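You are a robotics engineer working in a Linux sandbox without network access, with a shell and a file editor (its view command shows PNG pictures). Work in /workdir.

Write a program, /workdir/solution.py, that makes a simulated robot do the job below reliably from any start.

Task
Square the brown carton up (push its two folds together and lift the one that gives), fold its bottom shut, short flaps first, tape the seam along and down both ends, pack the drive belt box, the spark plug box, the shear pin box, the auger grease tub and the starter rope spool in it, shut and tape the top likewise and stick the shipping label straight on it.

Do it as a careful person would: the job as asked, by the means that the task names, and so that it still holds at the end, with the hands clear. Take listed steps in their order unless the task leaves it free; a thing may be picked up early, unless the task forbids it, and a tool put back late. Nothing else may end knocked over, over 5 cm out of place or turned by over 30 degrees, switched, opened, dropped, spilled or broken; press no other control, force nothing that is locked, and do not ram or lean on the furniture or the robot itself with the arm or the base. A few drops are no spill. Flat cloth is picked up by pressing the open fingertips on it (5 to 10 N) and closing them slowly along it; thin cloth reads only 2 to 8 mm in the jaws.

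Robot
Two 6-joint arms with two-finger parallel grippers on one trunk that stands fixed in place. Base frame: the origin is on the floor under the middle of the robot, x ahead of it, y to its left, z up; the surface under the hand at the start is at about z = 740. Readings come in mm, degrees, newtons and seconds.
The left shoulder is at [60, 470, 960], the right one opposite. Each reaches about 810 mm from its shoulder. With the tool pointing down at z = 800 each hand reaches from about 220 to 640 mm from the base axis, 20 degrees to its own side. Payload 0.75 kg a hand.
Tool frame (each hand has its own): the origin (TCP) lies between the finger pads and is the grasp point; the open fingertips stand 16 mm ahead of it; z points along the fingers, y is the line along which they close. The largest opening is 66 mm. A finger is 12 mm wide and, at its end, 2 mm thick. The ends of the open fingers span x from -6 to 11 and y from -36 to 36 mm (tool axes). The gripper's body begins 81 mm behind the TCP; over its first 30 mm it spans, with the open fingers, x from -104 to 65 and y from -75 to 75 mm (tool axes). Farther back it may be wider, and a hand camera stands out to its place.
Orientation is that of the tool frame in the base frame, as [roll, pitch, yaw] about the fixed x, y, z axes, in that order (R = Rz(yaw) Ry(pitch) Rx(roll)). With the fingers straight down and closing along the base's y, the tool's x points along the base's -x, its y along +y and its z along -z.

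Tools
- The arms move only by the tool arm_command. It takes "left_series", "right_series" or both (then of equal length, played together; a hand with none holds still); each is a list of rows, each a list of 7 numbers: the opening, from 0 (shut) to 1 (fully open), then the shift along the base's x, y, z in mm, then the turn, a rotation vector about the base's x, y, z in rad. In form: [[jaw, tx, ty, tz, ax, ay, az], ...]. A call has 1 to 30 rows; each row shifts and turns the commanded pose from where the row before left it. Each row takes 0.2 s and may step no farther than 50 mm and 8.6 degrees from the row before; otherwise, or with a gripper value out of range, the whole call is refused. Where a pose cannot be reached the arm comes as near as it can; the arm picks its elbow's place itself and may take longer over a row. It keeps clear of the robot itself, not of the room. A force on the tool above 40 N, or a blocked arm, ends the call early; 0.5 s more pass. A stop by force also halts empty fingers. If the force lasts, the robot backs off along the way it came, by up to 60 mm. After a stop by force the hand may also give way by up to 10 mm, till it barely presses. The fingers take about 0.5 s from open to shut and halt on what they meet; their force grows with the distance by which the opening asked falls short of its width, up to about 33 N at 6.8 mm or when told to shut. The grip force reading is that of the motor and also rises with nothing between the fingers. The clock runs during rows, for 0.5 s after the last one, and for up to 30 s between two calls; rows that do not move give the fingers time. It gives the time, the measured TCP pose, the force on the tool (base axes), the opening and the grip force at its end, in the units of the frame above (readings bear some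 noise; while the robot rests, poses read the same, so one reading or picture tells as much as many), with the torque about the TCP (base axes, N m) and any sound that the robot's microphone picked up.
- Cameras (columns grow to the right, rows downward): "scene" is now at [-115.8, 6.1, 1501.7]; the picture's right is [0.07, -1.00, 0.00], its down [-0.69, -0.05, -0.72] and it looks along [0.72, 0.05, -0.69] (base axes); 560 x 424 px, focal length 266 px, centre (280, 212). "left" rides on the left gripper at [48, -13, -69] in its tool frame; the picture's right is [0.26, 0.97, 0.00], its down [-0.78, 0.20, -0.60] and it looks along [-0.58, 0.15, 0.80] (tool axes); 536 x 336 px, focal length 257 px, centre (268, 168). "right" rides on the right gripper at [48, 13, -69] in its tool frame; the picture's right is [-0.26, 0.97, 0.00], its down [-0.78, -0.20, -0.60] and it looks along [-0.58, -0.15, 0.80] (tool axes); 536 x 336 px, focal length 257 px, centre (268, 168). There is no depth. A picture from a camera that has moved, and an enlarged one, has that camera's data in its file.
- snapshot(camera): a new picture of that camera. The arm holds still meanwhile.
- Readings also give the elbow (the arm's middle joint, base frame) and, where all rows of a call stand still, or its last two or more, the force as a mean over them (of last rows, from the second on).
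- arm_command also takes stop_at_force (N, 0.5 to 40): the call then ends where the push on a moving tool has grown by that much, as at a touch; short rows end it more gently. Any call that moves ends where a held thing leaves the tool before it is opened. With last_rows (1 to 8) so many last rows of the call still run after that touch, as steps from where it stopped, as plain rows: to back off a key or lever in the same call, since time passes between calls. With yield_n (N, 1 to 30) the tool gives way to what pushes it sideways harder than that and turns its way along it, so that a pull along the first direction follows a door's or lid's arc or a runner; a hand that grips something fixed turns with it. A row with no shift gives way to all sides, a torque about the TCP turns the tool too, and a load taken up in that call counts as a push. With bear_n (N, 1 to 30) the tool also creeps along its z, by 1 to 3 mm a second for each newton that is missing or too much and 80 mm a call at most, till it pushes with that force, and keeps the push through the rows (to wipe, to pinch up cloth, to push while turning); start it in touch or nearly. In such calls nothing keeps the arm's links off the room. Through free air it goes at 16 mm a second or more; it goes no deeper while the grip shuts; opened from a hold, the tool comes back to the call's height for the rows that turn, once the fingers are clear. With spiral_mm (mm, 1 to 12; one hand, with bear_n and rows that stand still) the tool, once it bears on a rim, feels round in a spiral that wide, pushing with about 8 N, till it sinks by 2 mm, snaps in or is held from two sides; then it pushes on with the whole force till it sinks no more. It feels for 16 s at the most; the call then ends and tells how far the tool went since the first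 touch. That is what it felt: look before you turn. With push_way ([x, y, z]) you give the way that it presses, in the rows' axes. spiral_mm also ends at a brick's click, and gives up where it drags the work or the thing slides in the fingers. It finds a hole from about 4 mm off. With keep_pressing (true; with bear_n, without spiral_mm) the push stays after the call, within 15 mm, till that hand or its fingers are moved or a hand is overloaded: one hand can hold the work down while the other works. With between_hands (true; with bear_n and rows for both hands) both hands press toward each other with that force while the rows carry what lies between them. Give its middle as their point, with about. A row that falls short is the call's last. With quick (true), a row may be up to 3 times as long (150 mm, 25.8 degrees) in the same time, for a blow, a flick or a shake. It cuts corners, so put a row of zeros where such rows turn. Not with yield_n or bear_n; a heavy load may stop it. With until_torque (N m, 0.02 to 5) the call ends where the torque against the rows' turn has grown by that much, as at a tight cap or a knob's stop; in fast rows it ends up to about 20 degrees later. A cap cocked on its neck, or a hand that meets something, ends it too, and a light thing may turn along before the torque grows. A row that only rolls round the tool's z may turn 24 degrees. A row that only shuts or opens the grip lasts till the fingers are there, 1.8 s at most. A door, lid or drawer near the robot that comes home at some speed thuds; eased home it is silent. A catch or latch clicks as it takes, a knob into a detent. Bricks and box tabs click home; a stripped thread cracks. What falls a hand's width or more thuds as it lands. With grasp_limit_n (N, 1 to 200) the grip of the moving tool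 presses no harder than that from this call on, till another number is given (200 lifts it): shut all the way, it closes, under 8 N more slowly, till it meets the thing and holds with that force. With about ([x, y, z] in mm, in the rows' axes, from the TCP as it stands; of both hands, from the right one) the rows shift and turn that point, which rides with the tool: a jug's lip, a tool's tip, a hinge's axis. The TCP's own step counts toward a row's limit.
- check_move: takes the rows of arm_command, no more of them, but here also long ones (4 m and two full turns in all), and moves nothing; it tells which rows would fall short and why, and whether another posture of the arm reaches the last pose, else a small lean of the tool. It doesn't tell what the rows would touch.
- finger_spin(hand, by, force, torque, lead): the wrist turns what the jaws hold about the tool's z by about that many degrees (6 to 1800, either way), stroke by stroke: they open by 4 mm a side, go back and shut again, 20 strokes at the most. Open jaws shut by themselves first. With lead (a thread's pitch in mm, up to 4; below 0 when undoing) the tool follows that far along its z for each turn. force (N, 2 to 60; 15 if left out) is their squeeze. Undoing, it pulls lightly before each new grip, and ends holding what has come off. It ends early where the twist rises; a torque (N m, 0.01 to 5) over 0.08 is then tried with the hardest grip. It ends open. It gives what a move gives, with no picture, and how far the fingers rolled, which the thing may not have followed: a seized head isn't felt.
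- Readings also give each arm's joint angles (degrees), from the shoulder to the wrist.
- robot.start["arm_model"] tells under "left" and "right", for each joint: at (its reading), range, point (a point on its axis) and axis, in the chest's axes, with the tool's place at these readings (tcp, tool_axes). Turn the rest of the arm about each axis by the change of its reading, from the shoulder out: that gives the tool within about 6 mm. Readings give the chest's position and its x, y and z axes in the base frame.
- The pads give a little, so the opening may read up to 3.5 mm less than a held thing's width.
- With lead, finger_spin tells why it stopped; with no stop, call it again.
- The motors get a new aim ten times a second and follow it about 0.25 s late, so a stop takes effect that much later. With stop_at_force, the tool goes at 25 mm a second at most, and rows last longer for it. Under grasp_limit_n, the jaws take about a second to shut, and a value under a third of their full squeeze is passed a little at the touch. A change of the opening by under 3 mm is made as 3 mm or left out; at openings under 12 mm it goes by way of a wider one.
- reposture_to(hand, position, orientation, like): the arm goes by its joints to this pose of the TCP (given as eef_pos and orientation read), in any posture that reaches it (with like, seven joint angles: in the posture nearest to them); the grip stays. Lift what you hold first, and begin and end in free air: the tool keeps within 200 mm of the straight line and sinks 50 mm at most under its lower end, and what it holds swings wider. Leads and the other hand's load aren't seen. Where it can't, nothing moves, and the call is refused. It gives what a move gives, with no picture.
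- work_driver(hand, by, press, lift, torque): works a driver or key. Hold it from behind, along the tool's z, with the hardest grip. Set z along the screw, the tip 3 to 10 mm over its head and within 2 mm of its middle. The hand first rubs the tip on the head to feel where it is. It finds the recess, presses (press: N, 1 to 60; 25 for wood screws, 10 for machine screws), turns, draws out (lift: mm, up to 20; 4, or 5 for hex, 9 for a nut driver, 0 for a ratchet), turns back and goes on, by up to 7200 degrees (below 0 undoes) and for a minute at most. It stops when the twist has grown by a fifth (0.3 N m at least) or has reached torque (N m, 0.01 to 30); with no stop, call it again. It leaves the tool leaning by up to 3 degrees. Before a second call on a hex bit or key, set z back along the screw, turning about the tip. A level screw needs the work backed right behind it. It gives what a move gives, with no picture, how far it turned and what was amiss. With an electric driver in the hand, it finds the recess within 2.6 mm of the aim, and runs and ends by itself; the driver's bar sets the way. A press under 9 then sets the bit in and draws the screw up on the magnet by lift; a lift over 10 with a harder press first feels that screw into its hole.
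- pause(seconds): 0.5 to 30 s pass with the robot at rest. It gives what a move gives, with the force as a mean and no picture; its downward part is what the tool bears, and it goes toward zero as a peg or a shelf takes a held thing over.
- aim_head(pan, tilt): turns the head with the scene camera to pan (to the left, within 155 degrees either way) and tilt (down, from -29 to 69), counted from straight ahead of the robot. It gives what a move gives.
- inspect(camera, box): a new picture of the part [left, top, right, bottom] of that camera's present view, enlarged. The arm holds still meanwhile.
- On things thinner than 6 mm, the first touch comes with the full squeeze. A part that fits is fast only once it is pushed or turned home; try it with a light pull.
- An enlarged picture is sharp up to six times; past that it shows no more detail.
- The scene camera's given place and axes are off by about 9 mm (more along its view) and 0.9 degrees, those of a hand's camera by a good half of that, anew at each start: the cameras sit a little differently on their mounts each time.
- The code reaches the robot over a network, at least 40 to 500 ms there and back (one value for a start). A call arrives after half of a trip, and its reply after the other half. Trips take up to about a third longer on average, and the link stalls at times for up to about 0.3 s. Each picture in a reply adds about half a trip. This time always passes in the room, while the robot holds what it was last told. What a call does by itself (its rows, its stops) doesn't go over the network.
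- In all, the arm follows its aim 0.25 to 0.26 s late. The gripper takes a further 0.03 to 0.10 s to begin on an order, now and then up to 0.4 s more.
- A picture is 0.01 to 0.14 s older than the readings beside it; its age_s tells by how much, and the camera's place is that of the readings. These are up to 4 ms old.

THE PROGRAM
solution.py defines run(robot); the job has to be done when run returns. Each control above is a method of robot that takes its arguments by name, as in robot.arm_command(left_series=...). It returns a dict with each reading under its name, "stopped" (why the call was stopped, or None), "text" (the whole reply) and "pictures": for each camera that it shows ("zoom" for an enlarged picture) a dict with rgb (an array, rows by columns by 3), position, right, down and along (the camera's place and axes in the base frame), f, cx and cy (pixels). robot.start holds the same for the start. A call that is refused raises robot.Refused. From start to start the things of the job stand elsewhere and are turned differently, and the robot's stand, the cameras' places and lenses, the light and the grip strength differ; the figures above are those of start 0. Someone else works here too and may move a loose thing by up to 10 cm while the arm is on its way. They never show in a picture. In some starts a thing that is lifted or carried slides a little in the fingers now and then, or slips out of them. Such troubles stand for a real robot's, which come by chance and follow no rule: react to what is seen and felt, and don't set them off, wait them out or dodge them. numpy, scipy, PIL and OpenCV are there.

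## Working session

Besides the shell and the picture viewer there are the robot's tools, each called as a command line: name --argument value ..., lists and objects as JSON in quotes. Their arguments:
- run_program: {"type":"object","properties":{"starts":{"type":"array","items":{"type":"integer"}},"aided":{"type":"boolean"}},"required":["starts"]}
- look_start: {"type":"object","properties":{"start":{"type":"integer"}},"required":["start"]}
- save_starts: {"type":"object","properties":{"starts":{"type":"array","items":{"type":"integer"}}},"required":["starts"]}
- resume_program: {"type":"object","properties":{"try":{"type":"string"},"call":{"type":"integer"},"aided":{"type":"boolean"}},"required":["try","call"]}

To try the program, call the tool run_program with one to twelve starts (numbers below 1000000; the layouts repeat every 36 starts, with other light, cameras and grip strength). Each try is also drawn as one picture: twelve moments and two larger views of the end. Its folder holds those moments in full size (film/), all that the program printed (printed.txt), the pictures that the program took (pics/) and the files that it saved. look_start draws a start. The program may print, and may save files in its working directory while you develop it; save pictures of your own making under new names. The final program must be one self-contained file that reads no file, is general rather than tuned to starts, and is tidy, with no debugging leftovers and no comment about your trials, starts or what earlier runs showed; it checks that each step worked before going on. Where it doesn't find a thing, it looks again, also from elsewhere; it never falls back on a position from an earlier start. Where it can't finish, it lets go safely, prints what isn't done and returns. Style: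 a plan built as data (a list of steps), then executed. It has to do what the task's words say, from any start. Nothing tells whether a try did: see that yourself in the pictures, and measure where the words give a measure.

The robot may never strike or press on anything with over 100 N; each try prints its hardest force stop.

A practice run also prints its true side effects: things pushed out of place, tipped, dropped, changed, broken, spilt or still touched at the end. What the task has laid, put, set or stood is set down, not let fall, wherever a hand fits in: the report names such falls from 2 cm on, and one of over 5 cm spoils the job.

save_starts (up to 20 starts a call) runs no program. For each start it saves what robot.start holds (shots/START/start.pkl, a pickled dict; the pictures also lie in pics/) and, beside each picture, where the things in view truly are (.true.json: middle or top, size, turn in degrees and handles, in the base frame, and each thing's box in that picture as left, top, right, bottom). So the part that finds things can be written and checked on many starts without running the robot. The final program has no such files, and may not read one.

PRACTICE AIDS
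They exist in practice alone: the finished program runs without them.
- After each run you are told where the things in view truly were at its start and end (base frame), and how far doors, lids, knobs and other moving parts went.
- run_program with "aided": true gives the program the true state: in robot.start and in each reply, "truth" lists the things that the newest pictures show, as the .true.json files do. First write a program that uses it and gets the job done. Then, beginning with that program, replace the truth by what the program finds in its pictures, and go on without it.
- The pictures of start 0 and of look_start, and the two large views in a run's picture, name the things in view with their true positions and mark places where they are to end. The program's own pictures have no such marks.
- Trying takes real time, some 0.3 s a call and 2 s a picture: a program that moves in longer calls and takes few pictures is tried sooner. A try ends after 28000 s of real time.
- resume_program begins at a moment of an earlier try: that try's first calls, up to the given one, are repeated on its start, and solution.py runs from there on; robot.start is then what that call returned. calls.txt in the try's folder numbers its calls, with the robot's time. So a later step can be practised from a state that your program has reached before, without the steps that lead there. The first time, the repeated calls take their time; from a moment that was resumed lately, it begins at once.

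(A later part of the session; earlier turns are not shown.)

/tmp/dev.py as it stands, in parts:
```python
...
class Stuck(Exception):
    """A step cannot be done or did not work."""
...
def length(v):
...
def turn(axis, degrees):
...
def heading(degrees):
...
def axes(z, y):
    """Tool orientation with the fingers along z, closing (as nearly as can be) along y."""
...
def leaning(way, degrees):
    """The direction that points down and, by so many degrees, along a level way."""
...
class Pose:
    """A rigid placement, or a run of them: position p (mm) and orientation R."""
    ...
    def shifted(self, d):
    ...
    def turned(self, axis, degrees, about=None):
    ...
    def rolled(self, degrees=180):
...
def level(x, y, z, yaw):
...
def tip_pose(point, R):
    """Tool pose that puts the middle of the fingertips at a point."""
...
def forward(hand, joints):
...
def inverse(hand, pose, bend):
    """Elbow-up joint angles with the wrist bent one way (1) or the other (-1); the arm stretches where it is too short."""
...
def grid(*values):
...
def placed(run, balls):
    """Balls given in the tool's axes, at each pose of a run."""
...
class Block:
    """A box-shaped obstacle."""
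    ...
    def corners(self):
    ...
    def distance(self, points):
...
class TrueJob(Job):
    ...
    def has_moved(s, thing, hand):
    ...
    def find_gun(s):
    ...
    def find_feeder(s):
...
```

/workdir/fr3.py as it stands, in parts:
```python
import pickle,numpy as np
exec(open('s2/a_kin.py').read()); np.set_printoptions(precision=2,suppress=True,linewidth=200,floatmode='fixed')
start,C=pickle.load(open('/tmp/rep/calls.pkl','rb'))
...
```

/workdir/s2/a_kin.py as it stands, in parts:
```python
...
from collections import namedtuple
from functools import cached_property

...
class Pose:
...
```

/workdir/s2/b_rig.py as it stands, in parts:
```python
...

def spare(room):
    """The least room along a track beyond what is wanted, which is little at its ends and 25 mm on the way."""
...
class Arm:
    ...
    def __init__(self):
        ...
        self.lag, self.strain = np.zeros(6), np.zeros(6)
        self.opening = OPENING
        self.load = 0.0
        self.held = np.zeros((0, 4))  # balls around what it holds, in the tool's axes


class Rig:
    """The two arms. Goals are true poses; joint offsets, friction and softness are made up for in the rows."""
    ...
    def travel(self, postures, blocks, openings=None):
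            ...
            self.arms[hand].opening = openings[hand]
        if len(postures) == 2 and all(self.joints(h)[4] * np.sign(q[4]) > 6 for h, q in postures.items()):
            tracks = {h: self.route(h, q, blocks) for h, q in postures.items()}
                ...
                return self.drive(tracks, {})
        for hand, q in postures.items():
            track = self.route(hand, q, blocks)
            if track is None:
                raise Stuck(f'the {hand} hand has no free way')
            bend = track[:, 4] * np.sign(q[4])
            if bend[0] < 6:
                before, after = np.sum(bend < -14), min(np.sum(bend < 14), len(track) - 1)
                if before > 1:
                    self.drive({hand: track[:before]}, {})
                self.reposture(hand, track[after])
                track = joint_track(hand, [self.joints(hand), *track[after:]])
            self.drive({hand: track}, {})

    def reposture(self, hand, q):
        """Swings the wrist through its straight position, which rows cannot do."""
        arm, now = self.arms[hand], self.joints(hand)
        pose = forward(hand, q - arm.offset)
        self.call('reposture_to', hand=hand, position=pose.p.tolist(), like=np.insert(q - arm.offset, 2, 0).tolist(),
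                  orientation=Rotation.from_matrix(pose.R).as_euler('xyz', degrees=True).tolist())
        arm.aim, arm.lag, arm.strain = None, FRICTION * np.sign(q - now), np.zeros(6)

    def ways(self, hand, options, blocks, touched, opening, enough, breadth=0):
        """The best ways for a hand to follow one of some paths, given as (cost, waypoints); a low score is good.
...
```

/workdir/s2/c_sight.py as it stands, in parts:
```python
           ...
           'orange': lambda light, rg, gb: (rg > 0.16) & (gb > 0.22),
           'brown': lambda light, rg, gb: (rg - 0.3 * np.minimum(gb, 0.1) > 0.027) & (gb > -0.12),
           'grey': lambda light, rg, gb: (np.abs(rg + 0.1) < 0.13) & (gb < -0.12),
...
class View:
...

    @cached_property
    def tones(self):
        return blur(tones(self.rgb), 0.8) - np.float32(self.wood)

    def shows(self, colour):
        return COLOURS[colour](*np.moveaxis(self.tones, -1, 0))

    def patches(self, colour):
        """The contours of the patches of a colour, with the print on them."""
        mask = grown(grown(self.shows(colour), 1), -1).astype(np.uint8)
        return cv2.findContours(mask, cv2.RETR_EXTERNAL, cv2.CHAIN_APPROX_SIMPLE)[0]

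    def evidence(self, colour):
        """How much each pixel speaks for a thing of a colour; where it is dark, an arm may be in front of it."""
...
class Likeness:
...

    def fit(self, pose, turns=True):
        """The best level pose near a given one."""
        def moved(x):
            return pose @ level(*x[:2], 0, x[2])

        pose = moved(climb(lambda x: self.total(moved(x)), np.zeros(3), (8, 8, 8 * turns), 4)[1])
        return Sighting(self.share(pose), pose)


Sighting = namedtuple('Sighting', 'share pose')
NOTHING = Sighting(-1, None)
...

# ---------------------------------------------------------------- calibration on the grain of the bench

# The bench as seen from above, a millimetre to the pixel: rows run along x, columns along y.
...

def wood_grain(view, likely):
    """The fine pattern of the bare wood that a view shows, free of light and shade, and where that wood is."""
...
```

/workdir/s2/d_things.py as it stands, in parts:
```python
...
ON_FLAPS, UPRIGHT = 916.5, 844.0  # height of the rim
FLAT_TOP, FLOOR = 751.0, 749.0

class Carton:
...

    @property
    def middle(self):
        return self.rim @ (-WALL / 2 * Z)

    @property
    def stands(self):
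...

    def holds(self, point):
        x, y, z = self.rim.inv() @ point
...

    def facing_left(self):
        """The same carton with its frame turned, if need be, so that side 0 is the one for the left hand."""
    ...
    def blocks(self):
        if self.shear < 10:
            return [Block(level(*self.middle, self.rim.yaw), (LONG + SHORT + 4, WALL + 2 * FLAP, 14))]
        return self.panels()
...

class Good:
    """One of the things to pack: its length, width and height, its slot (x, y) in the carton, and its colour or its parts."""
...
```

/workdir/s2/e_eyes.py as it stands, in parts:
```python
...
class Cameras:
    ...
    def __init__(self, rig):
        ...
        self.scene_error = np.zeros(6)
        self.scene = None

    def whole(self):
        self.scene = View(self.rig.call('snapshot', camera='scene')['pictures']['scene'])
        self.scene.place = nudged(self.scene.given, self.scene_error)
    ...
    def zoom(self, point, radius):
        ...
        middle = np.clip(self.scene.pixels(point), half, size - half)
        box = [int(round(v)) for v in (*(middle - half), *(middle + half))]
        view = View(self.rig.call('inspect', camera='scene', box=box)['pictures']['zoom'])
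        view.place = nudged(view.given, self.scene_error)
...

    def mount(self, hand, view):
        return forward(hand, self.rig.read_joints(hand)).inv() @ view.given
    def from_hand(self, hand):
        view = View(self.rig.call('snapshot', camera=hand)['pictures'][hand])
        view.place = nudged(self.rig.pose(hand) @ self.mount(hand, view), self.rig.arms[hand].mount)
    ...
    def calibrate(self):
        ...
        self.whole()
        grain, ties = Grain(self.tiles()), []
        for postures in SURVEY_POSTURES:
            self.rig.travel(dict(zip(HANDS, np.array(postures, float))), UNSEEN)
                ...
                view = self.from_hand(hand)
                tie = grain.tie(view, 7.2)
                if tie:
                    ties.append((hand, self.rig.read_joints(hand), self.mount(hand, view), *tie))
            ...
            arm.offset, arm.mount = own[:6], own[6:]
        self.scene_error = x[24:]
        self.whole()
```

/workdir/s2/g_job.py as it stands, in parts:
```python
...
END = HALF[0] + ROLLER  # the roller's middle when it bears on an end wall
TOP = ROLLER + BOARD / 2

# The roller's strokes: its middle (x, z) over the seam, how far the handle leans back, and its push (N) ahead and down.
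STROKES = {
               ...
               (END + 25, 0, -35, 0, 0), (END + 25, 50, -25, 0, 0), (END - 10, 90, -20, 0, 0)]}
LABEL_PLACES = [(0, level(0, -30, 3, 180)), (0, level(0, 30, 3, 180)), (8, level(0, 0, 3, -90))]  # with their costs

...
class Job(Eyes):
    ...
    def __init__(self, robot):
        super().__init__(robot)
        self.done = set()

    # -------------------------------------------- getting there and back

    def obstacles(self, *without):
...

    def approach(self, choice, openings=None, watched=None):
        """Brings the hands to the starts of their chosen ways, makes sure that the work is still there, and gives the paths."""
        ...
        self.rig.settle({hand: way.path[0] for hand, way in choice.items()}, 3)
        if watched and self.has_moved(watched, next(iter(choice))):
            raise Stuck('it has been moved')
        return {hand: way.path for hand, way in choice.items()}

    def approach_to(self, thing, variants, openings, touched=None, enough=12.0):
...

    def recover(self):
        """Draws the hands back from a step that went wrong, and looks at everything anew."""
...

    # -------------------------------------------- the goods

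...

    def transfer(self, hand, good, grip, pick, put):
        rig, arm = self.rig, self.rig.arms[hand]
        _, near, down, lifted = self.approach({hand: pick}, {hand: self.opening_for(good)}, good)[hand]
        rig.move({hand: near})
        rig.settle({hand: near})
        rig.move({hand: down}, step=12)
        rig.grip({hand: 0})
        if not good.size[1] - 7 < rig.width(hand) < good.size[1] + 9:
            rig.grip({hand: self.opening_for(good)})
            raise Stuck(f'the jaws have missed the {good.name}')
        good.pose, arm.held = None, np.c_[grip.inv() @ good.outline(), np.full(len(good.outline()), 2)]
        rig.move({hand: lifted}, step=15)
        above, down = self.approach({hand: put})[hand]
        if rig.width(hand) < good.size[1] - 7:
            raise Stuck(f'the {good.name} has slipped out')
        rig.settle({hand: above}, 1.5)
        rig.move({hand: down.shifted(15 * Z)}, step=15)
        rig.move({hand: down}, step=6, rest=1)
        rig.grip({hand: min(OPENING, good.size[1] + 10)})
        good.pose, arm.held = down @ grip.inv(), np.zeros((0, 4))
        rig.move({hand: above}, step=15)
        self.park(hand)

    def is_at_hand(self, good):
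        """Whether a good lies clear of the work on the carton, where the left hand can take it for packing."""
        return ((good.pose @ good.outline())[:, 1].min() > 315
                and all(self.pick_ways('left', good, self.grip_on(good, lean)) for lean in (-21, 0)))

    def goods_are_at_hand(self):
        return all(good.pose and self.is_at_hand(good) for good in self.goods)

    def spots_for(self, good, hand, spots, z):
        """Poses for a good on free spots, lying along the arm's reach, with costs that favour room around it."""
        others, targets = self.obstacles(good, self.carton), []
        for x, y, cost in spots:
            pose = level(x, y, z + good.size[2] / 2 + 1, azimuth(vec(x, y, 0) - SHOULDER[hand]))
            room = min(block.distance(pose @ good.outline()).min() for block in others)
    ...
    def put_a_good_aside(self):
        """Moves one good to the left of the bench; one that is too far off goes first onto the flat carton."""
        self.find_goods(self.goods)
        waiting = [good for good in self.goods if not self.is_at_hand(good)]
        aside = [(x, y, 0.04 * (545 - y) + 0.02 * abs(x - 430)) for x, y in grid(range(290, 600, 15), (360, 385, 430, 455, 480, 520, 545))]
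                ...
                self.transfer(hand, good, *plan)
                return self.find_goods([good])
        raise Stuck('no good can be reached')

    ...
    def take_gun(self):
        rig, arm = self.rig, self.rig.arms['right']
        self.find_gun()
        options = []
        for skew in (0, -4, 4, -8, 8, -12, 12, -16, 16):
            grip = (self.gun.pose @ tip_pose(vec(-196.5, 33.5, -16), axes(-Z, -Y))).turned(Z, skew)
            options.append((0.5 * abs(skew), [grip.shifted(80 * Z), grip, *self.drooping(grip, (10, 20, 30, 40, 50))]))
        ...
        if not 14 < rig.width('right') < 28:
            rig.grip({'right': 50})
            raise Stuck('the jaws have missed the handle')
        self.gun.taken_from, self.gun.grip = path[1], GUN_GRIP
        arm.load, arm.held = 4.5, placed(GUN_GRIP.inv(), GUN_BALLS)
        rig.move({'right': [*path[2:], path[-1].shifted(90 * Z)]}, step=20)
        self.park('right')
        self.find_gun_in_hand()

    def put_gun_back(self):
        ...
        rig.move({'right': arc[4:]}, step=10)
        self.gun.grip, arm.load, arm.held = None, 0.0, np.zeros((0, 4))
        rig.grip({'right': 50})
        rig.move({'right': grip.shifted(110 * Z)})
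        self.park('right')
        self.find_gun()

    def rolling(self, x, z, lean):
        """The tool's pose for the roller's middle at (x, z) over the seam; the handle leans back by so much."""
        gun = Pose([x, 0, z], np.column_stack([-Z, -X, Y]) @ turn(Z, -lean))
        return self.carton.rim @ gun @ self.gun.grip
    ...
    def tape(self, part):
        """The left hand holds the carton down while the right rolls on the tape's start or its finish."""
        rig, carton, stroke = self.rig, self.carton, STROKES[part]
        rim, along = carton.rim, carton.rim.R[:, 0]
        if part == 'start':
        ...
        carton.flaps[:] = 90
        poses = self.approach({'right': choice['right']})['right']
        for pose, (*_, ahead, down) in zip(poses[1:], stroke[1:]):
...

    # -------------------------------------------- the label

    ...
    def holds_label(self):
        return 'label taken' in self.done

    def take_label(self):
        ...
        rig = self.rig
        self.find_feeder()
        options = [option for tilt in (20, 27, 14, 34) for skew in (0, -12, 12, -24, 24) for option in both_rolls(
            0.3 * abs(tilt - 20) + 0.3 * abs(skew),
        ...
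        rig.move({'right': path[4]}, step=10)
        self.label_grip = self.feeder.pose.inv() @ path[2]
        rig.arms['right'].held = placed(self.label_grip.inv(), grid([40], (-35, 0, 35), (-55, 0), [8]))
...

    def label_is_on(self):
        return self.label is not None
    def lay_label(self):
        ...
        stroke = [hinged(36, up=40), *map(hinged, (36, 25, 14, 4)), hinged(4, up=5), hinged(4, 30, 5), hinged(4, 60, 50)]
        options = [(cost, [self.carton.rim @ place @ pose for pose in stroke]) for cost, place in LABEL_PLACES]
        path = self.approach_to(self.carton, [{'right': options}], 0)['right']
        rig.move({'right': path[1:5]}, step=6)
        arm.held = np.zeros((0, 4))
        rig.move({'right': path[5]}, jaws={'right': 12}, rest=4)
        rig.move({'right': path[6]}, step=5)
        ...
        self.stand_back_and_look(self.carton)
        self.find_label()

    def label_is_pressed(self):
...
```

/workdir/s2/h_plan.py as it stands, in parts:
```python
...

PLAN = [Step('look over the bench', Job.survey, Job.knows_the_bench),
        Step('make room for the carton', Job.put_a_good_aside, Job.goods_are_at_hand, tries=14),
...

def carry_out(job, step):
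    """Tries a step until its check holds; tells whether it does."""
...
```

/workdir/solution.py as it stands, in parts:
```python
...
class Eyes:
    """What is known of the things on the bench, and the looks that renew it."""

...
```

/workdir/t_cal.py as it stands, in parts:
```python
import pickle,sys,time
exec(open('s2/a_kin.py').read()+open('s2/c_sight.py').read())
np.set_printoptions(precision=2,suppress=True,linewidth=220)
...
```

```bash
cd /workdir && cp -r s2 s2_bak_1400 && python3 - <<'E'
import re
p='s2/c_sight.py'; s=open(p).read()
s=s.replace("""           'brown':""","""           'warm': lambda light, rg, gb: rg > 0.17,
           'brown':""")
s=s.replace("""    def shows(self, colour):""",'''    @cached_property
    def contrast(self):
        """The squares and the product of how fast the tones change to the right and downward."""
        right, down = (cv2.Sobel(self.tones, -1, *order) * np.float32([1, 2, 2]) / 8 for order in ((1, 0), (0, 1)))
        return blur(np.stack([right * right, 2 * right * down, down * down], -1).sum(2), 1.2)

    def sharpness(self, pixels, along):
        """From -1 to 1, how plainly the picture has edges that run along some directions through some pixels."""
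        (a, b), c = along.T, sample(self.contrast, pixels[None])[0].T
        over, on = np.sqrt(np.maximum(0, [c[0] * b * b - c[1] * a * b + c[2] * a * a, c[0] * a * a + c[1] * a * b + c[2] * b * b]))
        return (over - on) / (np.abs(over - on) + 0.02)

    def shows(self, colour):''')
old=s[s.index("    def fit(self, pose, turns=True):"):s.index("Sighting = namedtuple")]
s=s.replace(old,'''    def fit(self, pose, turns=True):
        """The best level pose near a given one."""
        def moved(x):
            return pose @ level(*x[:2], 0, x[2])

        pose = moved(climb(lambda x: self.total(moved(x)), np.zeros(3), (8, 8, 8 * turns), 4)[1])
        return Sighting(self.share(pose), pose)


''')
s=s.replace('''# ---------------------------------------------------------------- calibration on the grain of the bench
''','''# Short pieces of the four edges of a panel that reaches from -1 to 1: the middle and the span of each.
EDGES = np.array([(t, 0, side, 1 / 7, 0, 0) for t in np.linspace(-13 / 14, 13 / 14, 14) for side in (-1, 1)]
                 + [(side, 0, t, 0, 0, 2 / 7) for t in np.linspace(-6 / 7, 6 / 7, 7) for side in (-1, 1)])


class CartonLikeness:
    """How well a view shows a carton: by its brown, which counts for little before some printed blocks, and by its edges."""

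    def __init__(self, view, printed):
        self.view = view
        self.brown = np.minimum(view.evidence('brown'), 1 - 0.8 * np.float32(view.covered(view.outline(b.corners()) for b in printed)))

    def area(self, panels):
        return self.view.total(self.brown, [self.view.outline(panel.corners()) for panel in panels])

    def edges(self, panels):
        """The sharpness and the length of each piece of edge that is in sight; pieces that fall together share their length."""
        view = self.view
        p, R, half = (np.array(v) for v in zip(*(([panel.pose.p], panel.pose.R, [panel.half]) for panel in panels)))
        points, spans = ((part * half @ R.transpose(0, 2, 1) + shift).reshape(-1, 3) for part, shift in ((EDGES[:, :3], p), (EDGES[:, 3:], 0)))
        own, eye = (points - p) @ R, (view.place.p - p) @ R
        way = own[..., 1:2] / (own[..., 1:2] - eye[..., 1:2])
        behind = (way[..., 0] > 0) & (np.abs(own[..., 1]) > 1) & (np.abs(own + way * (eye - own)) < half - 1)[..., ::2].all(-1)
        seen = ~behind.any(0) & view.holds(view.pixels(points))
        if not seen.any():
            return np.zeros(1), np.ones(1)
        pixels = np.float32(view.pixels(points[seen]))
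        spans = np.float32(view.pixels((points + spans)[seen])) - pixels
        along = spans / length(spans)[:, None]
        on, off = (np.abs(pixels @ axis.T - (pixels * axis).sum(1)) for axis in (along, along[:, ::-1] * np.float32([1, -1])))
        together = np.clip(1.5 - off / 5, 0, 1) * np.maximum(0, 1 - on / length(spans)) * (along @ along.T) ** 2
        return view.sharpness(pixels, along), length(spans) / together.sum(1)

    def total(self, carton):
        panels = carton.panels()
        sharpness, lengths = self.edges(panels)
        return self.area(panels) + 20 * (sharpness - 0.35) @ lengths

    def share(self, carton):
        return np.average(*self.edges(carton.panels())[:1], weights=self.edges(carton.panels())[1])

    def place(self, carton, by_edges):
        """The carton, moved as a whole to where it fits best."""
        def score(x):
            moved = carton.changed(np.r_[x, np.zeros(5)])
            return self.total(moved) if by_edges else self.area(moved.panels())

        steps = vec(4, 4, 2) if by_edges else vec(24, 24, 12)
        return carton.changed(np.r_[climb(score, np.zeros(3), steps, 2)[1], np.zeros(5)])

    def fit(self, expected):
        """The carton with its place, its shear and its flaps fitted; a flap stays as expected unless the view speaks against it."""
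        def score(x):
            return self.total(carton.changed(x)) - 10 * np.minimum(np.abs(x[4:]), 40).sum()

        def scanned(x, i, changes):
            return max((np.r_[x[:i], change, x[i + 1:]] for change in (x[i], *changes)), key=score)

        carton, x = self.place(self.place(expected, False), True), np.zeros(8)
        loose = [side for side in range(4) if carton.stands and (side in LONG_SIDES or carton.flaps[list(LONG_SIDES)].min() < 35)]
        for halvings in (1, 2):
            x = scanned(x, 3, range(-24, 25, 4) if carton.shear > 10 else ())
            for side in loose:
                x = scanned(x, 4 + side, np.arange(-45, 120 if side in SHORT_SIDES else 93, 4) - carton.flaps[side])
            x = climb(score, x, vec(2, 2, 1, 2, *(2 * (side in loose) for side in range(4))), halvings)[1]
        carton = carton.changed(x)
        return Sighting(self.share(carton), carton)


# ---------------------------------------------------------------- calibration on the grain of the bench
''')
s=s.replace("""        return np.average(*self.edges(carton.panels())[:1], weights=self.edges(carton.panels())[1])
""","""        sharpness, lengths = self.edges(carton.panels())
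        return sharpness @ lengths / lengths.sum()
""")
s=s.replace('''def wood_grain(view, likely):''','''def wood_tones(views):
    """The tones in which a camera shows the bench's wood."""
    found = []
    for view in views:
        pixels = view.pixels(CHART[::8, ::8][MID_BENCH[::8, ::8]])
        rgb = sample(view.rgb, pixels[None])[0]
        light, rg, gb = tones(rgb).T
        wood = view.holds(pixels) & (rgb.max(-1) < 252) & (np.abs(gb - 0.31) < 0.19) & (np.abs(rg - 0.125) < 0.175)
        if wood.sum() > 100:
            found.append(np.median(tones(rgb[wood & (light > np.percentile(light[wood], 85) - 0.2)]), axis=0))
    if not found:
        raise Stuck('a camera does not find the bench')
    return np.median(found, axis=0)


def wood_grain(view, likely):''')
open(p,'w').write(s)

p='s2/d_things.py'; s=open(p).read()
s=s.replace("FLAT_TOP, FLOOR = 751.0, 749.0","FLAT_TOP, FLOOR = 751.0, 747.0")
s=s.replace('''    def facing_left(self):''','''    def changed(self, by):
        """The carton after changes of its x, y and heading, of its shear and of its four flaps."""
        shear = max(2, self.shear + by[3])
        if self.stands:
            rim = self.rim.turned(Z, by[2]).shifted(vec(*by[:2], 0))
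        else:
            rim = Carton.lying(self.middle[:2] + by[:2], self.rim.yaw + by[2], shear).rim
        return Carton(rim, shear, self.flaps + by[4:], self.far_flaps)

    def facing_left(self):''')
s=s.replace('''    def holds(self, point):''','''    @property
    def is_flat(self):
        return self.shear < 10

    def holds(self, point):''')
s=s.replace("        if self.shear < 10:\n","        if self.is_flat:\n")
s=s[:s.index("class Good:")]+'''class Thing:
    """Something rigid that lies level, with its frame at a height z; its pose is None while it is not known or is held.

    It is known by its parts, (points, colour), and kept clear of as boxes, (middle, size).
    """

    yaws = range(0, 360, 15)
    middle, radius = 0 * Z, 110  # of a close look
    pose = None

    def blocks(self):
        return [Block(self.pose @ Pose(middle), size) for middle, size in self.boxes] if self.pose else []


class Good(Thing):
    """One of the things to pack: its length, width and height, its slot (x, y) in the carton, and its colour or its parts."""

    def __init__(self, name, size, slot, looks):
        self.name, self.size, self.slot, self.is_round = name, vec(*size), slot, not isinstance(looks, str)
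        self.parts = looks if self.is_round else [(box(0, self.size), looks)]
        self.yaws = [0] if self.is_round else range(0, 180, 15)
        self.z, self.packed = TABLE + self.size[2] / 2, False

    def outline(self):
        """Points on its edges, in its own frame."""
        if self.is_round:
            return np.array([heading(a) + z * Z for a in range(0, 360, 30) for z in (-1, 1)]) * self.size / 2
        return grid(np.linspace(-1, 1, 5), (-1, 1), (-1, 1)) * self.size / 2

    def blocks(self):
        if self.pose is None or self.packed:
            return []
        if self.is_round:
            return [Block(self.pose.rolled(a), self.size * [0.92, 0.4, 1]) for a in (0, 45, 90, 135)]
        return [Block(self.pose, self.size)]


GOODS = [('drive belt box', (115, 48, 26), (-40, -33), 'green'),
         ('spark plug box', (86, 26, 24), (-57, 33), 'yellow'),
         ('shear pin box', (64, 42, 28), (60, -33), 'blue'),
         ('auger grease tub', (49, 49, 36), (17, 33), [(drum(49, 18, z), 'red') for z in (-14, 11, 18)]),
         ('starter rope spool', (48, 48, 30), (73, 33), [(drum(39, 15), 'pale'), (drum(48, 15), 'grey')])]

ROLLER = 12.0
ROLL = vec(-105.5, 59.5, 0)
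GUN_BALLS = np.vstack([[[x, 33.5, 0, 18] for x in (-280, -250, -220, -170, -140)],
                       [[*(ROLL + z * Z + 42 * heading(a)), 12] for a in range(0, 360, 40) for z in (-15, 15)],
                       grid((-70, -35, 0), [0], (-16, 16), [12])])
GUN_GRIP = Pose([-204, 33.5, -9.4], axes(leaning(X, 50), -Y))  # the tool in the frame of the gun as it hangs in the jaws


class Gun(Thing):
    """Its frame lies in its roller, with x from the handle to the head and z along the roller's axle."""

    name, z = 'tape gun', TABLE + 29
    middle, radius = vec(-140, 20, 0), 170
    head = [(drum(73, 24, middle=ROLL + [1, 1.5, 0]), 'red'), (drum(108, -24, 24, middle=ROLL + [1, 1.5, 0]), 'warm'),
            (drum(2 * ROLLER, 24, middle=(0, 1.5, 0)), 'dark')]
    parts = [*head, (box(vec(-228, 34, 0), vec(127, 17, 31)), 'red')]
    boxes = [((-234, 33.5, 0), (120, 22, 32)), (ROLL, (108, 108, 56)), ((-85, 22, 0), (196, 68, 56))]
    grip = None  # the tool in its frame while it is held
    taken_at = None  # the tool's pose as it took the handle


LABEL = [(box(0, vec(114, 76, 0)), 'white')]


class Feeder(Thing):
    """Its frame lies in the middle of the waiting label, with x from the label's free end inward."""

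    name, z = 'label', TABLE + 75
    parts = [*LABEL, (box(69 * X, vec(14, 90, 0)), 'dark'), *((box(vec(30, y, 0), vec(80, 10, 0)), 'dark') for y in (-48, 48))]
    boxes = [((26, 0, -38), (118, 120, 74))]


class Leaflet(Thing):
    """The board with the instructions; its frame lies in the middle of its foot, with x toward its back."""

    def __init__(self, pose=None):
        self.pose = pose

    board = Block(Pose([96, 0, 132], turn(Y, 36)), (10, 420, 328))
    parts = [(board.corners(), 'white')]

    def blocks(self):
        return [Block(self.pose @ self.board.pose, 2 * self.board.half)] if self.pose else []
'''
open(p,'w').write(s)

p='s2/e_eyes.py'; s=open(p).read()
s=s.replace("""        self.scene = None
""","""        self.scene = None
        self.wood = dict.fromkeys(('scene', *HANDS), np.zeros(3))
""")
s=s.replace("['pictures']['scene'])","['pictures']['scene'], self.wood['scene'])").replace("['pictures']['zoom'])","['pictures']['zoom'], self.wood['scene'])").replace("['pictures'][hand])","['pictures'][hand], self.wood[hand])")
s=s.replace("""        box = [int(round(v)) for v in (*(middle - half), *(middle + half))]
        view = View(self.rig.call('inspect', camera='scene', box=box)""","""        part = [int(round(v)) for v in (*(middle - half), *(middle + half))]
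        view = View(self.rig.call('inspect', camera='scene', box=part)""")
s=s.replace('''    def mount(self, hand, view):''','''    def overview(self):
        return [self.zoom(vec(430, y, TABLE), 230) for y in (400, 0, -400)]

    def mount(self, hand, view):''')
s=s.replace("""        grain, ties = Grain(self.tiles()), []
""","""        views, ties = {'scene': self.tiles(), 'left': [], 'right': []}, []
        grain = Grain(views['scene'])
""")
s=s.replace("""                tie = grain.tie(view, 7.2)
""","""                views[hand].append(view)
                tie = grain.tie(view, 7.2)
""")
s=s.replace("""        self.scene_error = x[24:]
""","""        self.scene_error = x[24:]
        self.wood = {camera: wood_tones(own) for camera, own in views.items()}
""")
open(p,'w').write(s)

p='s2/b_rig.py'; s=open(p).read()
old=s[s.index("        for hand, q in postures.items():\n            track = self.route(hand, q, blocks)"):s.index("    def ways(")]
s=s.replace(old,'''        for hand, q in postures.items():
            if self.joints(hand)[4] * q[4] < 0:
                self.go(hand, nearly_straight(-q[4]), blocks)
                self.reposture(hand, nearly_straight(q[4]))
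            self.go(hand, q, blocks)

    def go(self, hand, q, blocks):
        track = self.route(hand, q, blocks)
        if track is None:
            raise Stuck(f'the {hand} hand has no free way')
        self.drive({hand: track}, {})

    def reposture(self, hand, q):
        """Swings the wrist through its straight position, which rows cannot do."""
        arm, now = self.arms[hand], self.joints(hand)
        pose = forward(hand, q - arm.offset)
        self.call('reposture_to', hand=hand, position=pose.p.tolist(), like=np.insert(q - arm.offset, 2, 0).tolist(),
                  orientation=Rotation.from_matrix(pose.R).as_euler('xyz', degrees=True).tolist())
        arm.aim, arm.lag, arm.strain = None, FRICTION * np.sign(q - now), np.zeros(6)

''')
s=s.replace("all(self.joints(h)[4] * np.sign(q[4]) > 6 for h, q in postures.items())","all(self.joints(h)[4] * q[4] > 0 for h, q in postures.items())")
s=s.replace('''def spare(room):''','''def nearly_straight(bend):
    """A posture in free air with the wrist bent a little one way or the other."""
    return vec(5, -15, 125, 0, 20 * np.sign(bend), 0)


def spare(room):''')
open(p,'w').write(s)
E
cat > s2/f_find.py <<'E'


SURE, LIKELY = 0.55, 0.3  # how much of a thing a view shows
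LOOKOUTS = [('left', 480), ('left', 250), ('left', 30), ('right', -200), ('right', -450)]
TAPE_SPOTS = {'start': [grid(range(-102, -30, 4), (-8, 8), [3])],
              'finish': [grid(range(-102, 103, 4), (-8, 8), [3]), grid([HALF[0]], (-8, 8), range(-34, -9, 3))]}


class Eyes:
    """What is known of the things on the bench, and the looks that renew it."""

    def __init__(self, robot):
        self.rig = Rig(robot)
        self.cameras = Cameras(self.rig)
        self.goods = [Good(*good) for good in GOODS]
        self.gun, self.feeder, self.leaflet = Gun(), Feeder(), Leaflet()
        self.carton = None

    def obstacles(self, *without):
        things = [*self.goods, self.carton, self.gun, self.feeder, self.leaflet]
        return [STAND] + [block for thing in things if thing and thing not in without for block in thing.blocks()]

    def park(self, *hands):
        self.rig.travel(dict.fromkeys(sorted(hands or HANDS, key=lambda h: -self.rig.pose(h).p[2]), HOME), self.obstacles())

    def find_everything(self):
        likeness = Likeness(self.cameras.whole(), Leaflet.parts)
        leaflet = best_of(likeness.fit(level(x, y, TABLE, 0)) for x, y in grid((550, 680), (-250, 0, 250)))
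        self.leaflet.pose = leaflet.pose if leaflet.share > LIKELY else None
        self.find_carton()
        views = self.cameras.overview()
        for thing in (self.gun, self.feeder, *self.goods):
            self.find(thing, views)

    # -------------------------------------------- the rigid things

    def looks(self, thing, views):
        """Views in which to seek a thing: those at hand, of where it was, of the whole bench, and from the hands."""
        yield views
        if thing.pose:
            yield [self.cameras.zoom(thing.pose @ thing.middle, thing.radius)]
        yield self.cameras.overview()
        for hand, y in LOOKOUTS:
            if not len(self.rig.arms[hand].held):
                lookout = tip_pose(vec(330, y, 1000), axes(leaning(-X, 15), -Y))
                self.rig.travel({hand: inverse(hand, lookout, 1)}, self.obstacles())
                view = self.cameras.from_hand(hand)
                self.park(hand)
                yield [view]

    def sight(self, thing, view):
        """Where a view shows a thing best: on the bench, in the carton, or on the carton while that is flat."""
        flat = self.carton.is_flat
        blocks = self.obstacles(thing, *self.goods, flat and self.carton)[1:]
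        sighting = search(view, thing.parts, thing.z, thing.yaws, blocks)
        if flat and sighting.pose and self.carton.blocks()[0].distance(vec(*sighting.pose.p[:2], TABLE + 5)) < -4:
            return search(view, thing.parts, thing.z + FLAT_TOP - TABLE, thing.yaws, blocks)
        return sighting

    def find(self, thing, views=()):
        best = NOTHING
        for more in self.looks(thing, views):
            best = best_of([best, *(self.sight(thing, view) for view in more)])
            if best.share > SURE or best.share > LIKELY and self.carton.holds(best.pose.p):
                break
        if best.share < LIKELY:
            raise Stuck(f'the {thing.name} is not to be seen')
        thing.pose, thing.packed = best.pose, self.carton.holds(best.pose.p)

    def find_goods(self):
        views = self.cameras.overview()
        for good in self.goods:
            self.find(good, views)

    def check_place(self, thing, hand):
        """Makes sure that a thing is still where a hand is about to work on it, and gives its small shift, if any."""
        if thing is self.carton:
            was = Pose(thing.middle, thing.rim.R)
            likeness = self.look_at_carton(thing)
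            seen = likeness.place(likeness.place(thing, False), True)
            if max(vec(*was.gap(Pose(seen.middle, seen.rim.R))) / [8, 4]) > 1:
                raise Stuck('the carton has been moved')
            return Pose(0 * Z)
        view = self.cameras.from_hand(hand) if thing in self.goods else self.cameras.zoom(thing.pose @ thing.middle, thing.radius)
        was, seen = thing.pose, Likeness(view, thing.parts).fit(thing.pose, len(thing.yaws) > 1)
        if seen.share < LIKELY or max(vec(*was.gap(seen.pose)) / [15, 10]) > 1:
            raise Stuck(f'the {thing.name} has been moved')
        if max(vec(*was.gap(seen.pose)) / [6, 4]) > 1:
            thing.pose = seen.pose
        return thing.pose @ was.inv()

    def find_gun_in_hand(self):
        """Finds how the gun has swung and slid in the jaws."""
        tool, gun = self.rig.pose('right'), self.gun
        view = self.cameras.zoom(tool @ gun.grip.inv() @ vec(-80, 30, 0), 130)
        likeness, scale = Likeness(view, gun.head), view.f / length(tool.p - view.place.p)

        def grip(x):
            return GUN_GRIP.turned(Y, x[0]).turned(Z, x[1]).shifted(vec(x[2], 0, x[3]))

        def score(x):
            return likeness.total(tool @ grip(x).inv()) / scale ** 2 - vec(0, 40, 2, 2) @ np.square(x)

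        found = grip(climb(score, max((vec(swing, 0, 0, 0) for swing in range(-30, 31, 3)), key=score), vec(2, 1, 3, 3), 3)[1])
        if likeness.share(tool @ found.inv()) < SURE:
            raise Stuck('the tape gun is not to be seen in the hand')
        gun.grip, self.rig.arms['right'].held = found, placed(found.inv(), GUN_BALLS)

    # -------------------------------------------- the carton, its tape and its label

    def look_at_carton(self, carton):
        return CartonLikeness(self.cameras.zoom(carton.middle, 190), self.leaflet.blocks())

    def fit_carton(self, guesses):
        """Fits the best of some guesses in a close view, and again if it lies off that view's middle."""
        likeness = self.look_at_carton(guesses[0])
        best = max(map(likeness.fit, guesses), key=lambda sighting: likeness.total(sighting.pose))
        if length(best.pose.middle - guesses[0].middle) > 35:
            return self.look_at_carton(best.pose).fit(best.pose)
        return best

    def postures(self):
        """The ways in which the carton may lie or stand, from what has been done to it."""
        if self.carton is None:
            return [Carton.lying(0 * Z, 0)]
        if max(*self.carton.flaps, *self.carton.far_flaps) > 30:
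            return [self.carton]
        lying = [Carton.lying(0 * Z, self.carton.rim.yaw, shear) for shear in (2, 35, 80)]
        return [*lying, Carton(level(0, 0, ON_FLAPS, self.carton.rim.yaw), 88, [0] * 4, [0] * 4)]

    def guess_carton(self):
        """The likeliest places and postures of the carton, from the brown that the scene camera shows on the bench."""
        view = self.cameras.whole()
        likeness = CartonLikeness(view, self.leaflet.blocks())
        spots = CHART[::10, ::10][MID_BENCH[::10, ::10]]
        pixel = view.pixels(spots[sample(blur(likeness.brown, 20), view.pixels(spots)[None]).argmax()])
        guesses = []
        for posture, swing in itertools.product(self.postures(), range(0, 180, 45)):
            shift = on_level(view.place, view.rays(pixel), posture.middle[2]) - posture.middle
            guesses.append(likeness.place(posture.changed(vec(*shift[:2], swing, 0, 0, 0, 0, 0)), False))
        guesses = sorted(guesses, key=lambda guess: -likeness.area(guess.panels()))[:2]
        return [guess.changed(swing * np.eye(8)[2]) for guess in guesses for swing in (0, 180)]

    def find_carton(self):
        best = self.fit_carton([self.carton]) if self.carton else NOTHING
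        if best.share < 0.5:
            best = best_of([best, self.fit_carton(self.guess_carton())])
        if best.share < 0.4:
            raise Stuck('the carton is not to be seen')
        self.carton = best.pose.facing_left() if best.pose.stands else best.pose

    def tape_lies(self, part):
        """Whether the tape covers the seam, and the near end wall, as far as a part of the taping should have brought it."""
        view = self.cameras.zoom(self.carton.rim.p, 130)
        orange = np.float32(view.shows('orange'))
        return all(sample(orange, view.pixels(self.carton.rim @ spots)[None]).mean() > 0.92 for spots in TAPE_SPOTS[part])

    def label_waits(self, hand):
        return Likeness(self.cameras.from_hand(hand), LABEL).share(self.feeder.pose) > 0.05

    def find_label(self):
        """The label's pose in the frame of the carton's rim; None if it is not on the top."""
        rim = self.carton.rim
        label = search(self.cameras.zoom(rim.p, 130), LABEL, rim.p[2] + BOARD, range(0, 180, 15), self.leaflet.blocks())
        return rim.inv() @ label.pose if label.share > SURE and length(label.pose.p - rim.p) < 70 else None
E
```

```text
(no output)
```

```bash
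cd /workdir && for r in 082_start5 082_start22 082_start12 082_start30 083; do echo $r; cut -c1-400 runs/$r*/log.txt | sed -n '/tape the .* from one end/,/== .*slide/p' | grep -E "^==|\|r" | sed -E 's/\|\|.*\]//; s/\|\| none//' | awk '/^==/{print; n=0; next} {n++; c=gsub(/rip/,"rip"); printf "%d:%d ", n, c} END{print ""}'; done; grep -A22 "tape the bottom from one end" runs/083*/log.txt | cut -c1-90,190-330 | head -40
```

```text
082_start5
== 12 tape the bottom from one end #236 t436 real 551
1:0 2:0 3:0 4:1 5:1 6:0 7:0 8:1 9:1 10:2 11:0 12:0 13:0 == 13 slide the carton into reach to finish taping its bottom #258 t481 real 619
== 28 tape the top from one end #509 t980 real 1270
1:0 2:0 3:1 4:1 5:0 6:0 7:1 8:2 9:2 10:0 11:0 12:0 == 29 slide the carton into reach to finish taping its top #530 t1024 real 1368

082_start22
== 12 tape the bottom from one end #191 t355 real 449
1:0 2:0 3:0 4:1 5:1 6:0 7:0 8:1 9:1 10:2 11:0 12:0 13:0 == 13 slide the carton into reach to finish taping its bottom #214 t399 real 528
== 28 tape the top from one end #437 t841 real 1073
1:0 2:0 3:1 4:1 5:0 6:0 7:1 8:0 9:0 10:0 11:0 12:0 == 29 slide the carton into reach to finish taping its top #458 t884 real 1174

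082_start12
== 12 tape the bottom from one end #224 t387 real 494
1:0 2:0 3:1 4:1 5:0 6:0 7:1 8:0 9:2 10:0 11:0 12:0 == 13 slide the carton into reach to finish taping its bottom #246 t429 real 572

082_start30
== 12 tape the bottom from one end #229 t432 real 545
1:0 2:0 3:1 4:1 5:0 6:0 7:1 8:1 9:3 10:0 11:0 12:0 == 13 slide the carton into reach to finish taping its bottom #251 t478 real 615

083
== tape the bottom from one end
1:0 2:0 3:1 4:1 5:0 6:0 7:1 8:0 9:2 10:0 11:0 12:0 == slide the carton into reach to finish taping its bottom

== tape the bottom from one end
   grip [-210.5   31.3   -9.4] droop 43
  #227 |l 313 128 995 e -1 2 -7 F -1 -1 2 w66 || 345 93 917 m133 t87 up1.00 fl [nan 50. 89
  #228 |l 314 124 1003 e -1 -3 1 F 1 -1 -2 w66 
  #229 |l 316 128 1001 e 2 1 -1 F 2 -5 1 w66 
  #231 |l 314 124 930 e 0 -3 11 F -2 1 12 w65 || 344 93 917 m133 t87 up1.00 fl [89. 80. 90
  #232 |l 313 125 922 e -1 1 -8 F 4 -8 26 w65 || 343 94 918 m133 t87 up1.00 fl [90. 90. 90
  #233 |r 595 -145 1041 e 2 0 0 F -7 -2 -5 w22 
  #234 |r 579 -131 965 e -2 0 -2 F 1 0 -2 w22 
  #236 |r 568 -116 969 e -3 4 2 F 12 -4 -5 w22 || 343 93 917 m133 t87 up1.00 fl [nan 90. 9
  #238 |r 566 -112 1008 e -5 8 1 F 4 -4 -8 w22 || 343 94 917 m133 t87 up1.00 fl [nan 90. 9
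  #240 |r 563 -108 1054 e 2 1 4 F 1 0 -7 w22 
  #242 |r 523 -69 1095 e 0 -1 1 F 1 0 -7 w22 || 343 93 917 m133 t87 up1.00 fl [nan 90. 90.
  #244 |r 516 -60 1068 e -2 3 -15 F 2 0 7 w22 || 343 94 917 m133 t87 up1.00 fl [90. 90. 90
  #246 |r 468 -10 1094 e -4 2 -10 F -1 -1 -5 w22 
  #248 |r 427 36 1105 e -3 3 -10 F -3 -6 -1 w22 || 343 94 917 m133 t87 up1.00 fl [90. 90. 
  #250 |r 448 14 1140 e 1 0 -4 F -1 -1 -7 w22 
  #252 |r 503 -48 1155 e 0 -1 3 F -7 -4 -7 w22 snap
  #254 |r 356 -442 1023 e -1 3 -1 F 5 2 -3 w22 || 343 94 917 m133 t87 up1.00 fl [nan 90. 9
  #255 |l 315 129 992 e 0 3 -9 F 0 0 -4 w66 || 341 98 917 m133 t87 up1.00 fl [nan 90. 90. 
  #256 |l 356 443 1026 e -1 -1 2 F 1 -1 -2 w66 || 341 98 917 m133 t87 up1.00 fl [nan 90. 9
   carton 341 98 917 m133 t87 up1.00 fl [90. 90. nan 90.] far [-0. nan nan  1.]    expecte
== slide the carton into reach to finish taping its bottom
```

```bash
cd /workdir && python3 - <<'E'
p='s2/g_job.py'; s=open(p).read()
def cut(a,b,new):
    global s
    i=s.index(a); j=s.index(b,i); s=s[:i]+new+s[j:]
def rep(a,b):
    global s
    assert s.count(a)==1,(a,s.count(a)); s=s.replace(a,b)
rep("""        self.done = set()
""","""        self.done = set()
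        self.label_grip = None  # the tool in the label's frame while it is held
        self.label = None  # where it sticks, in the frame of the carton's rim
""")
cut("    def obstacles(self, *without):","    def approach(self","")
rep("""        if watched and self.has_moved(watched, next(iter(choice))):
            raise Stuck('it has been moved')
        return {hand: way.path for hand, way in choice.items()}
""","""        shift = self.check_place(watched, next(iter(choice))) if watched else Pose(0 * Z)
        return {hand: [shift @ pose for pose in way.path] for hand, way in choice.items()}
""")
cut("    def recover(self):","    # -------------------------------------------- the goods",'''    def draw_back(self, hand):
        self.rig.arms[hand].aim = None
        if np.abs(self.rig.joints(hand) - HOME).max() > 5:
            pose = self.rig.pose(hand)
            with suppress(Stuck):
                self.rig.move({hand: [pose.backed(15).shifted(10 * Z), pose.backed(45).shifted(45 * Z)]})

    def recover(self):
        """Draws the hands back from a step that went wrong, and looks at the carton anew."""
        if self.holds_gun() and self.rig.width('right') < 10:
            self.gun.grip = None
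            self.rig.arms['right'].unload()
        pinching = {hand: 30 for hand, arm in self.rig.arms.items() if arm.opening < 1 < self.rig.width(hand) and not len(arm.held)}
        if pinching:
            self.rig.grip(pinching)
        for hand in sorted(HANDS, reverse=True):
            self.draw_back(hand)
        self.park()
        if self.carton:
            self.find_carton()

    def let_go(self):
        """Puts the gun back, if the job ends with it in the hand, and takes the hands clear."""
        if self.holds_gun():
            self.put_gun_back()
        self.park()

    def calibrate(self):
        self.rig.travel(dict.fromkeys(HANDS, HOME), UNSEEN)
        self.cameras.calibrate()
        self.done.add('calibrated')

    def is_calibrated(self):
        return 'calibrated' in self.done

    def knows_the_bench(self):
        return all(thing.pose for thing in (self.gun, self.feeder, *self.goods))

''')
cut("    def transfer(self","    def is_at_hand",'''    def transfer(self, hand, good, grip, pick, put):
        """Takes a good from one place to another; if it cannot be set down there, it goes back to where it lay."""
        rig, arm = self.rig, self.rig.arms[hand]
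        _, near, down, lifted = self.approach({hand: pick}, {hand: self.opening_for(good)}, good)[hand]
        rig.move({hand: near})
        rig.settle({hand: near})
        rig.move({hand: down}, step=12)
        rig.grip({hand: 0})
        if not good.size[1] - 7 < rig.width(hand) < good.size[1] + 9:
            rig.grip({hand: self.opening_for(good)})
            raise Stuck(f'the jaws have missed the {good.name}')
        good.pose, arm.held = None, np.c_[grip.inv() @ good.outline(), np.full(len(good.outline()), 2)]
        try:
            rig.move({hand: lifted}, step=15)
            self.set_down(hand, good, grip, put)
        except Stuck:
            if len(arm.held):
                self.draw_back(hand)
                self.set_down(hand, good, grip, pick._replace(path=[lifted, down], postures=pick.postures[::-1]))
            raise

    def set_down(self, hand, good, grip, way):
        rig, arm = self.rig, self.rig.arms[hand]
        above, down = self.approach({hand: way})[hand]
        rig.settle({hand: above}, 1.5)
        if rig.width(hand) < good.size[1] - 9:
            arm.unload()
            raise Stuck(f'the {good.name} has slipped out')
        rig.move({hand: down.shifted(15 * Z)}, step=15)
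        rig.move({hand: down}, step=6, rest=1)
        rig.grip({hand: min(OPENING, good.size[1] + 10)})
        good.pose = down @ grip.inv()
        arm.unload()
        rig.move({hand: above}, step=15)

''')
rep("""        self.find_goods(self.goods)
        waiting =""","""        if 'goods seen' not in self.done:
            self.find_goods()
        self.done.discard('goods seen')
        waiting =""")
rep("""                return self.find_goods([good])
        raise Stuck('no good can be reached')""","""                self.park(hand)
                self.find_goods()
                return self.done.add('goods seen')
        if waiting:
            raise Stuck('no good can be reached')""")
rep("""        self.find_goods([good])
        if good.packed:""","""        self.find(good)
        if good.packed:""")
rep("""        self.find_carton()
        self.find_goods([good])
""","""        inside = self.cameras.from_hand('left')
        self.stand_back_and_look(self.carton)
        self.find(good, [inside])
""")
rep("        self.find_gun()\n        options = []","        self.find(self.gun)\n        options = []")
rep("""        self.gun.taken_from, self.gun.grip = path[1], GUN_GRIP
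""","""        self.gun.pose, self.gun.taken_at, self.gun.grip = None, path[1], GUN_GRIP
""")
rep("""        self.park('right')
        self.find_gun_in_hand()
""","""        self.park('right')
        self.find_gun_in_hand()
""")
rep("self.gun.taken_from\n","self.gun.taken_at\n")
rep("""        self.gun.grip, arm.load, arm.held = None, 0.0, np.zeros((0, 4))
        rig.grip({'right': 50})
        rig.move({'right': grip.shifted(110 * Z)})
        self.park('right')
        self.find_gun()
""","""        rig.grip({'right': 50})
        self.gun.pose, self.gun.grip = grip @ ON_HANDLE.inv(), None
        arm.unload()
        rig.move({'right': grip.shifted(110 * Z)})
        self.park('right')
        self.find(self.gun)
""")
rep("(self.gun.pose @ tip_pose(vec(-196.5, 33.5, -16), axes(-Z, -Y))).turned(Z, skew)","(self.gun.pose @ ON_HANDLE).turned(Z, skew)")
rep("TOP = ROLLER + BOARD / 2\n","TOP = ROLLER + BOARD / 2\nON_HANDLE = tip_pose(vec(-196.5, 33.5, -16), axes(-Z, -Y))\n")
rep("gun = Pose([x, 0, z], np","gun = Pose([x, -2, z], np")
rep("""        rig, carton, stroke = self.rig, self.carton, STROKES[part]
""","""        if not self.holds_gun():
            self.take_gun()
        rig, carton, stroke = self.rig, self.carton, STROKES[part]
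""")
cut("        poses = self.approach({'right': choice['right']})['right']","    # -------------------------------------------- the label","""        strokes = [pose @ self.gun.grip.inv() for pose in self.approach({'right': choice['right']})['right']]
        self.find_gun_in_hand()
        rips_on_wall = 0
        for gun, (*_, ahead, down) in zip(strokes, stroke):
            rig.sounds = ''
            if ahead or down:
                rig.move({'right': gun @ self.gun.grip}, step=5, push={'right': ahead * along - down * Z}, rest=1)
                rips_on_wall += rig.sounds.count('rip') * (down == 0)
            else:
                rig.move({'right': gun @ self.gun.grip}, step=12)
        self.park('right')
        rig.move({'left': hold[-2::-1]}, step=15)
        self.stand_back_and_look(carton)
        if not self.tape_lies(part) or part == 'start' and rips_on_wall < 2:
            raise Stuck('the tape has not taken all along')
        self.done.add(part)

""")
rep("return 'label taken' in self.done","return self.label_grip is not None")
rep("        self.find_feeder()\n","        self.find(self.feeder)\n")
cut("        self.label_grip = self.feeder.pose.inv() @ path[2]","    def label_is_on","""        if self.label_waits('right'):
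            raise Stuck('the jaws have missed the label')
        self.label_grip = self.feeder.pose.inv() @ path[2]
        rig.arms['right'].held = placed(self.label_grip.inv(), grid([40], (-35, 0, 35), (-55, 0), [8]))

""")
rep("""        arm.held = np.zeros((0, 4))
        rig.move({'right': path[5]}""","""        arm.unload()
        rig.move({'right': path[5]}""")
s=s.replace("        self.find_label()\n","        self.label = self.find_label()\n")
rep("LABEL_PLACES = [(0, level(0, -30, 3, 180)), (0, level(0, 30, 3, 180)), (8, level(0, 0, 3, -90))]  # with their costs","LABEL_PLACES = [level(0, y, 3, yaw) for y in (-30, 30) for yaw in (180, 0)]")
rep("options = [(cost, [self.carton.rim @ place @ pose for pose in stroke]) for cost, place in LABEL_PLACES]","options = [(0, [self.carton.rim @ place @ pose for pose in stroke]) for place in LABEL_PLACES]")
open(p,'w').write(s)

p='s2/a_kin.py'; s=open(p).read()
rep("from functools","from contextlib import suppress\nfrom functools")
open(p,'w').write(s)
p='s2/b_rig.py'; s=open(p).read()
rep("""        self.opening = OPENING
        self.load = 0.0
        self.held = np.zeros((0, 4))  # balls around what it holds, in the tool's axes
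""","""        self.opening = OPENING
        self.load, self.held = 0.0, np.zeros((0, 4))  # the weight of what it holds, and balls around that in the tool's axes

    def unload(self):
        self.load, self.held = 0.0, np.zeros((0, 4))
""")
open(p,'w').write(s)
p='s2/h_plan.py'; s=open(p).read()
rep("PLAN = [Step('look over the bench', Job.survey, Job.knows_the_bench),","PLAN = [Step('calibrate the arms and cameras', Job.calibrate, Job.is_calibrated),\n        Step('look over the bench', Job.find_everything, Job.knows_the_bench),")
s=s[:s.index("def carry_out")]+'''def attempt(title, action, *arguments):
    """Tells whether an action went through without trouble."""
    try:
        action(*arguments)
    except Stuck as trouble:
        print(f'Trouble as I {title}: {trouble}.')
        return False
    return True


def carry_out(job, step):
    """Tries a step until its check holds; tells whether it does."""
    for _ in range(step.tries):
        if step.is_done(job, *step.arguments):
            return True
        if not attempt(step.title, step.do, job, *step.arguments):
            attempt('draw back', job.recover)
    return step.is_done(job, *step.arguments)


def run(robot):
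    job = Job(robot)
    for i, step in enumerate(PLAN):
        if not carry_out(job, step):
            attempt('let go', job.let_go)
            print('Not done:', '; '.join(step.title for step in PLAN[i:]))
            return
    print('The carton is packed, taped and labelled.')
'''
open(p,'w').write(s)
E
grep -n "has_moved\|find_goods\|find_gun\b\|np.zeros((0, 4))" s2/g_job.py
```

```text
213:            self.find_goods()
226:                self.find_goods()
```

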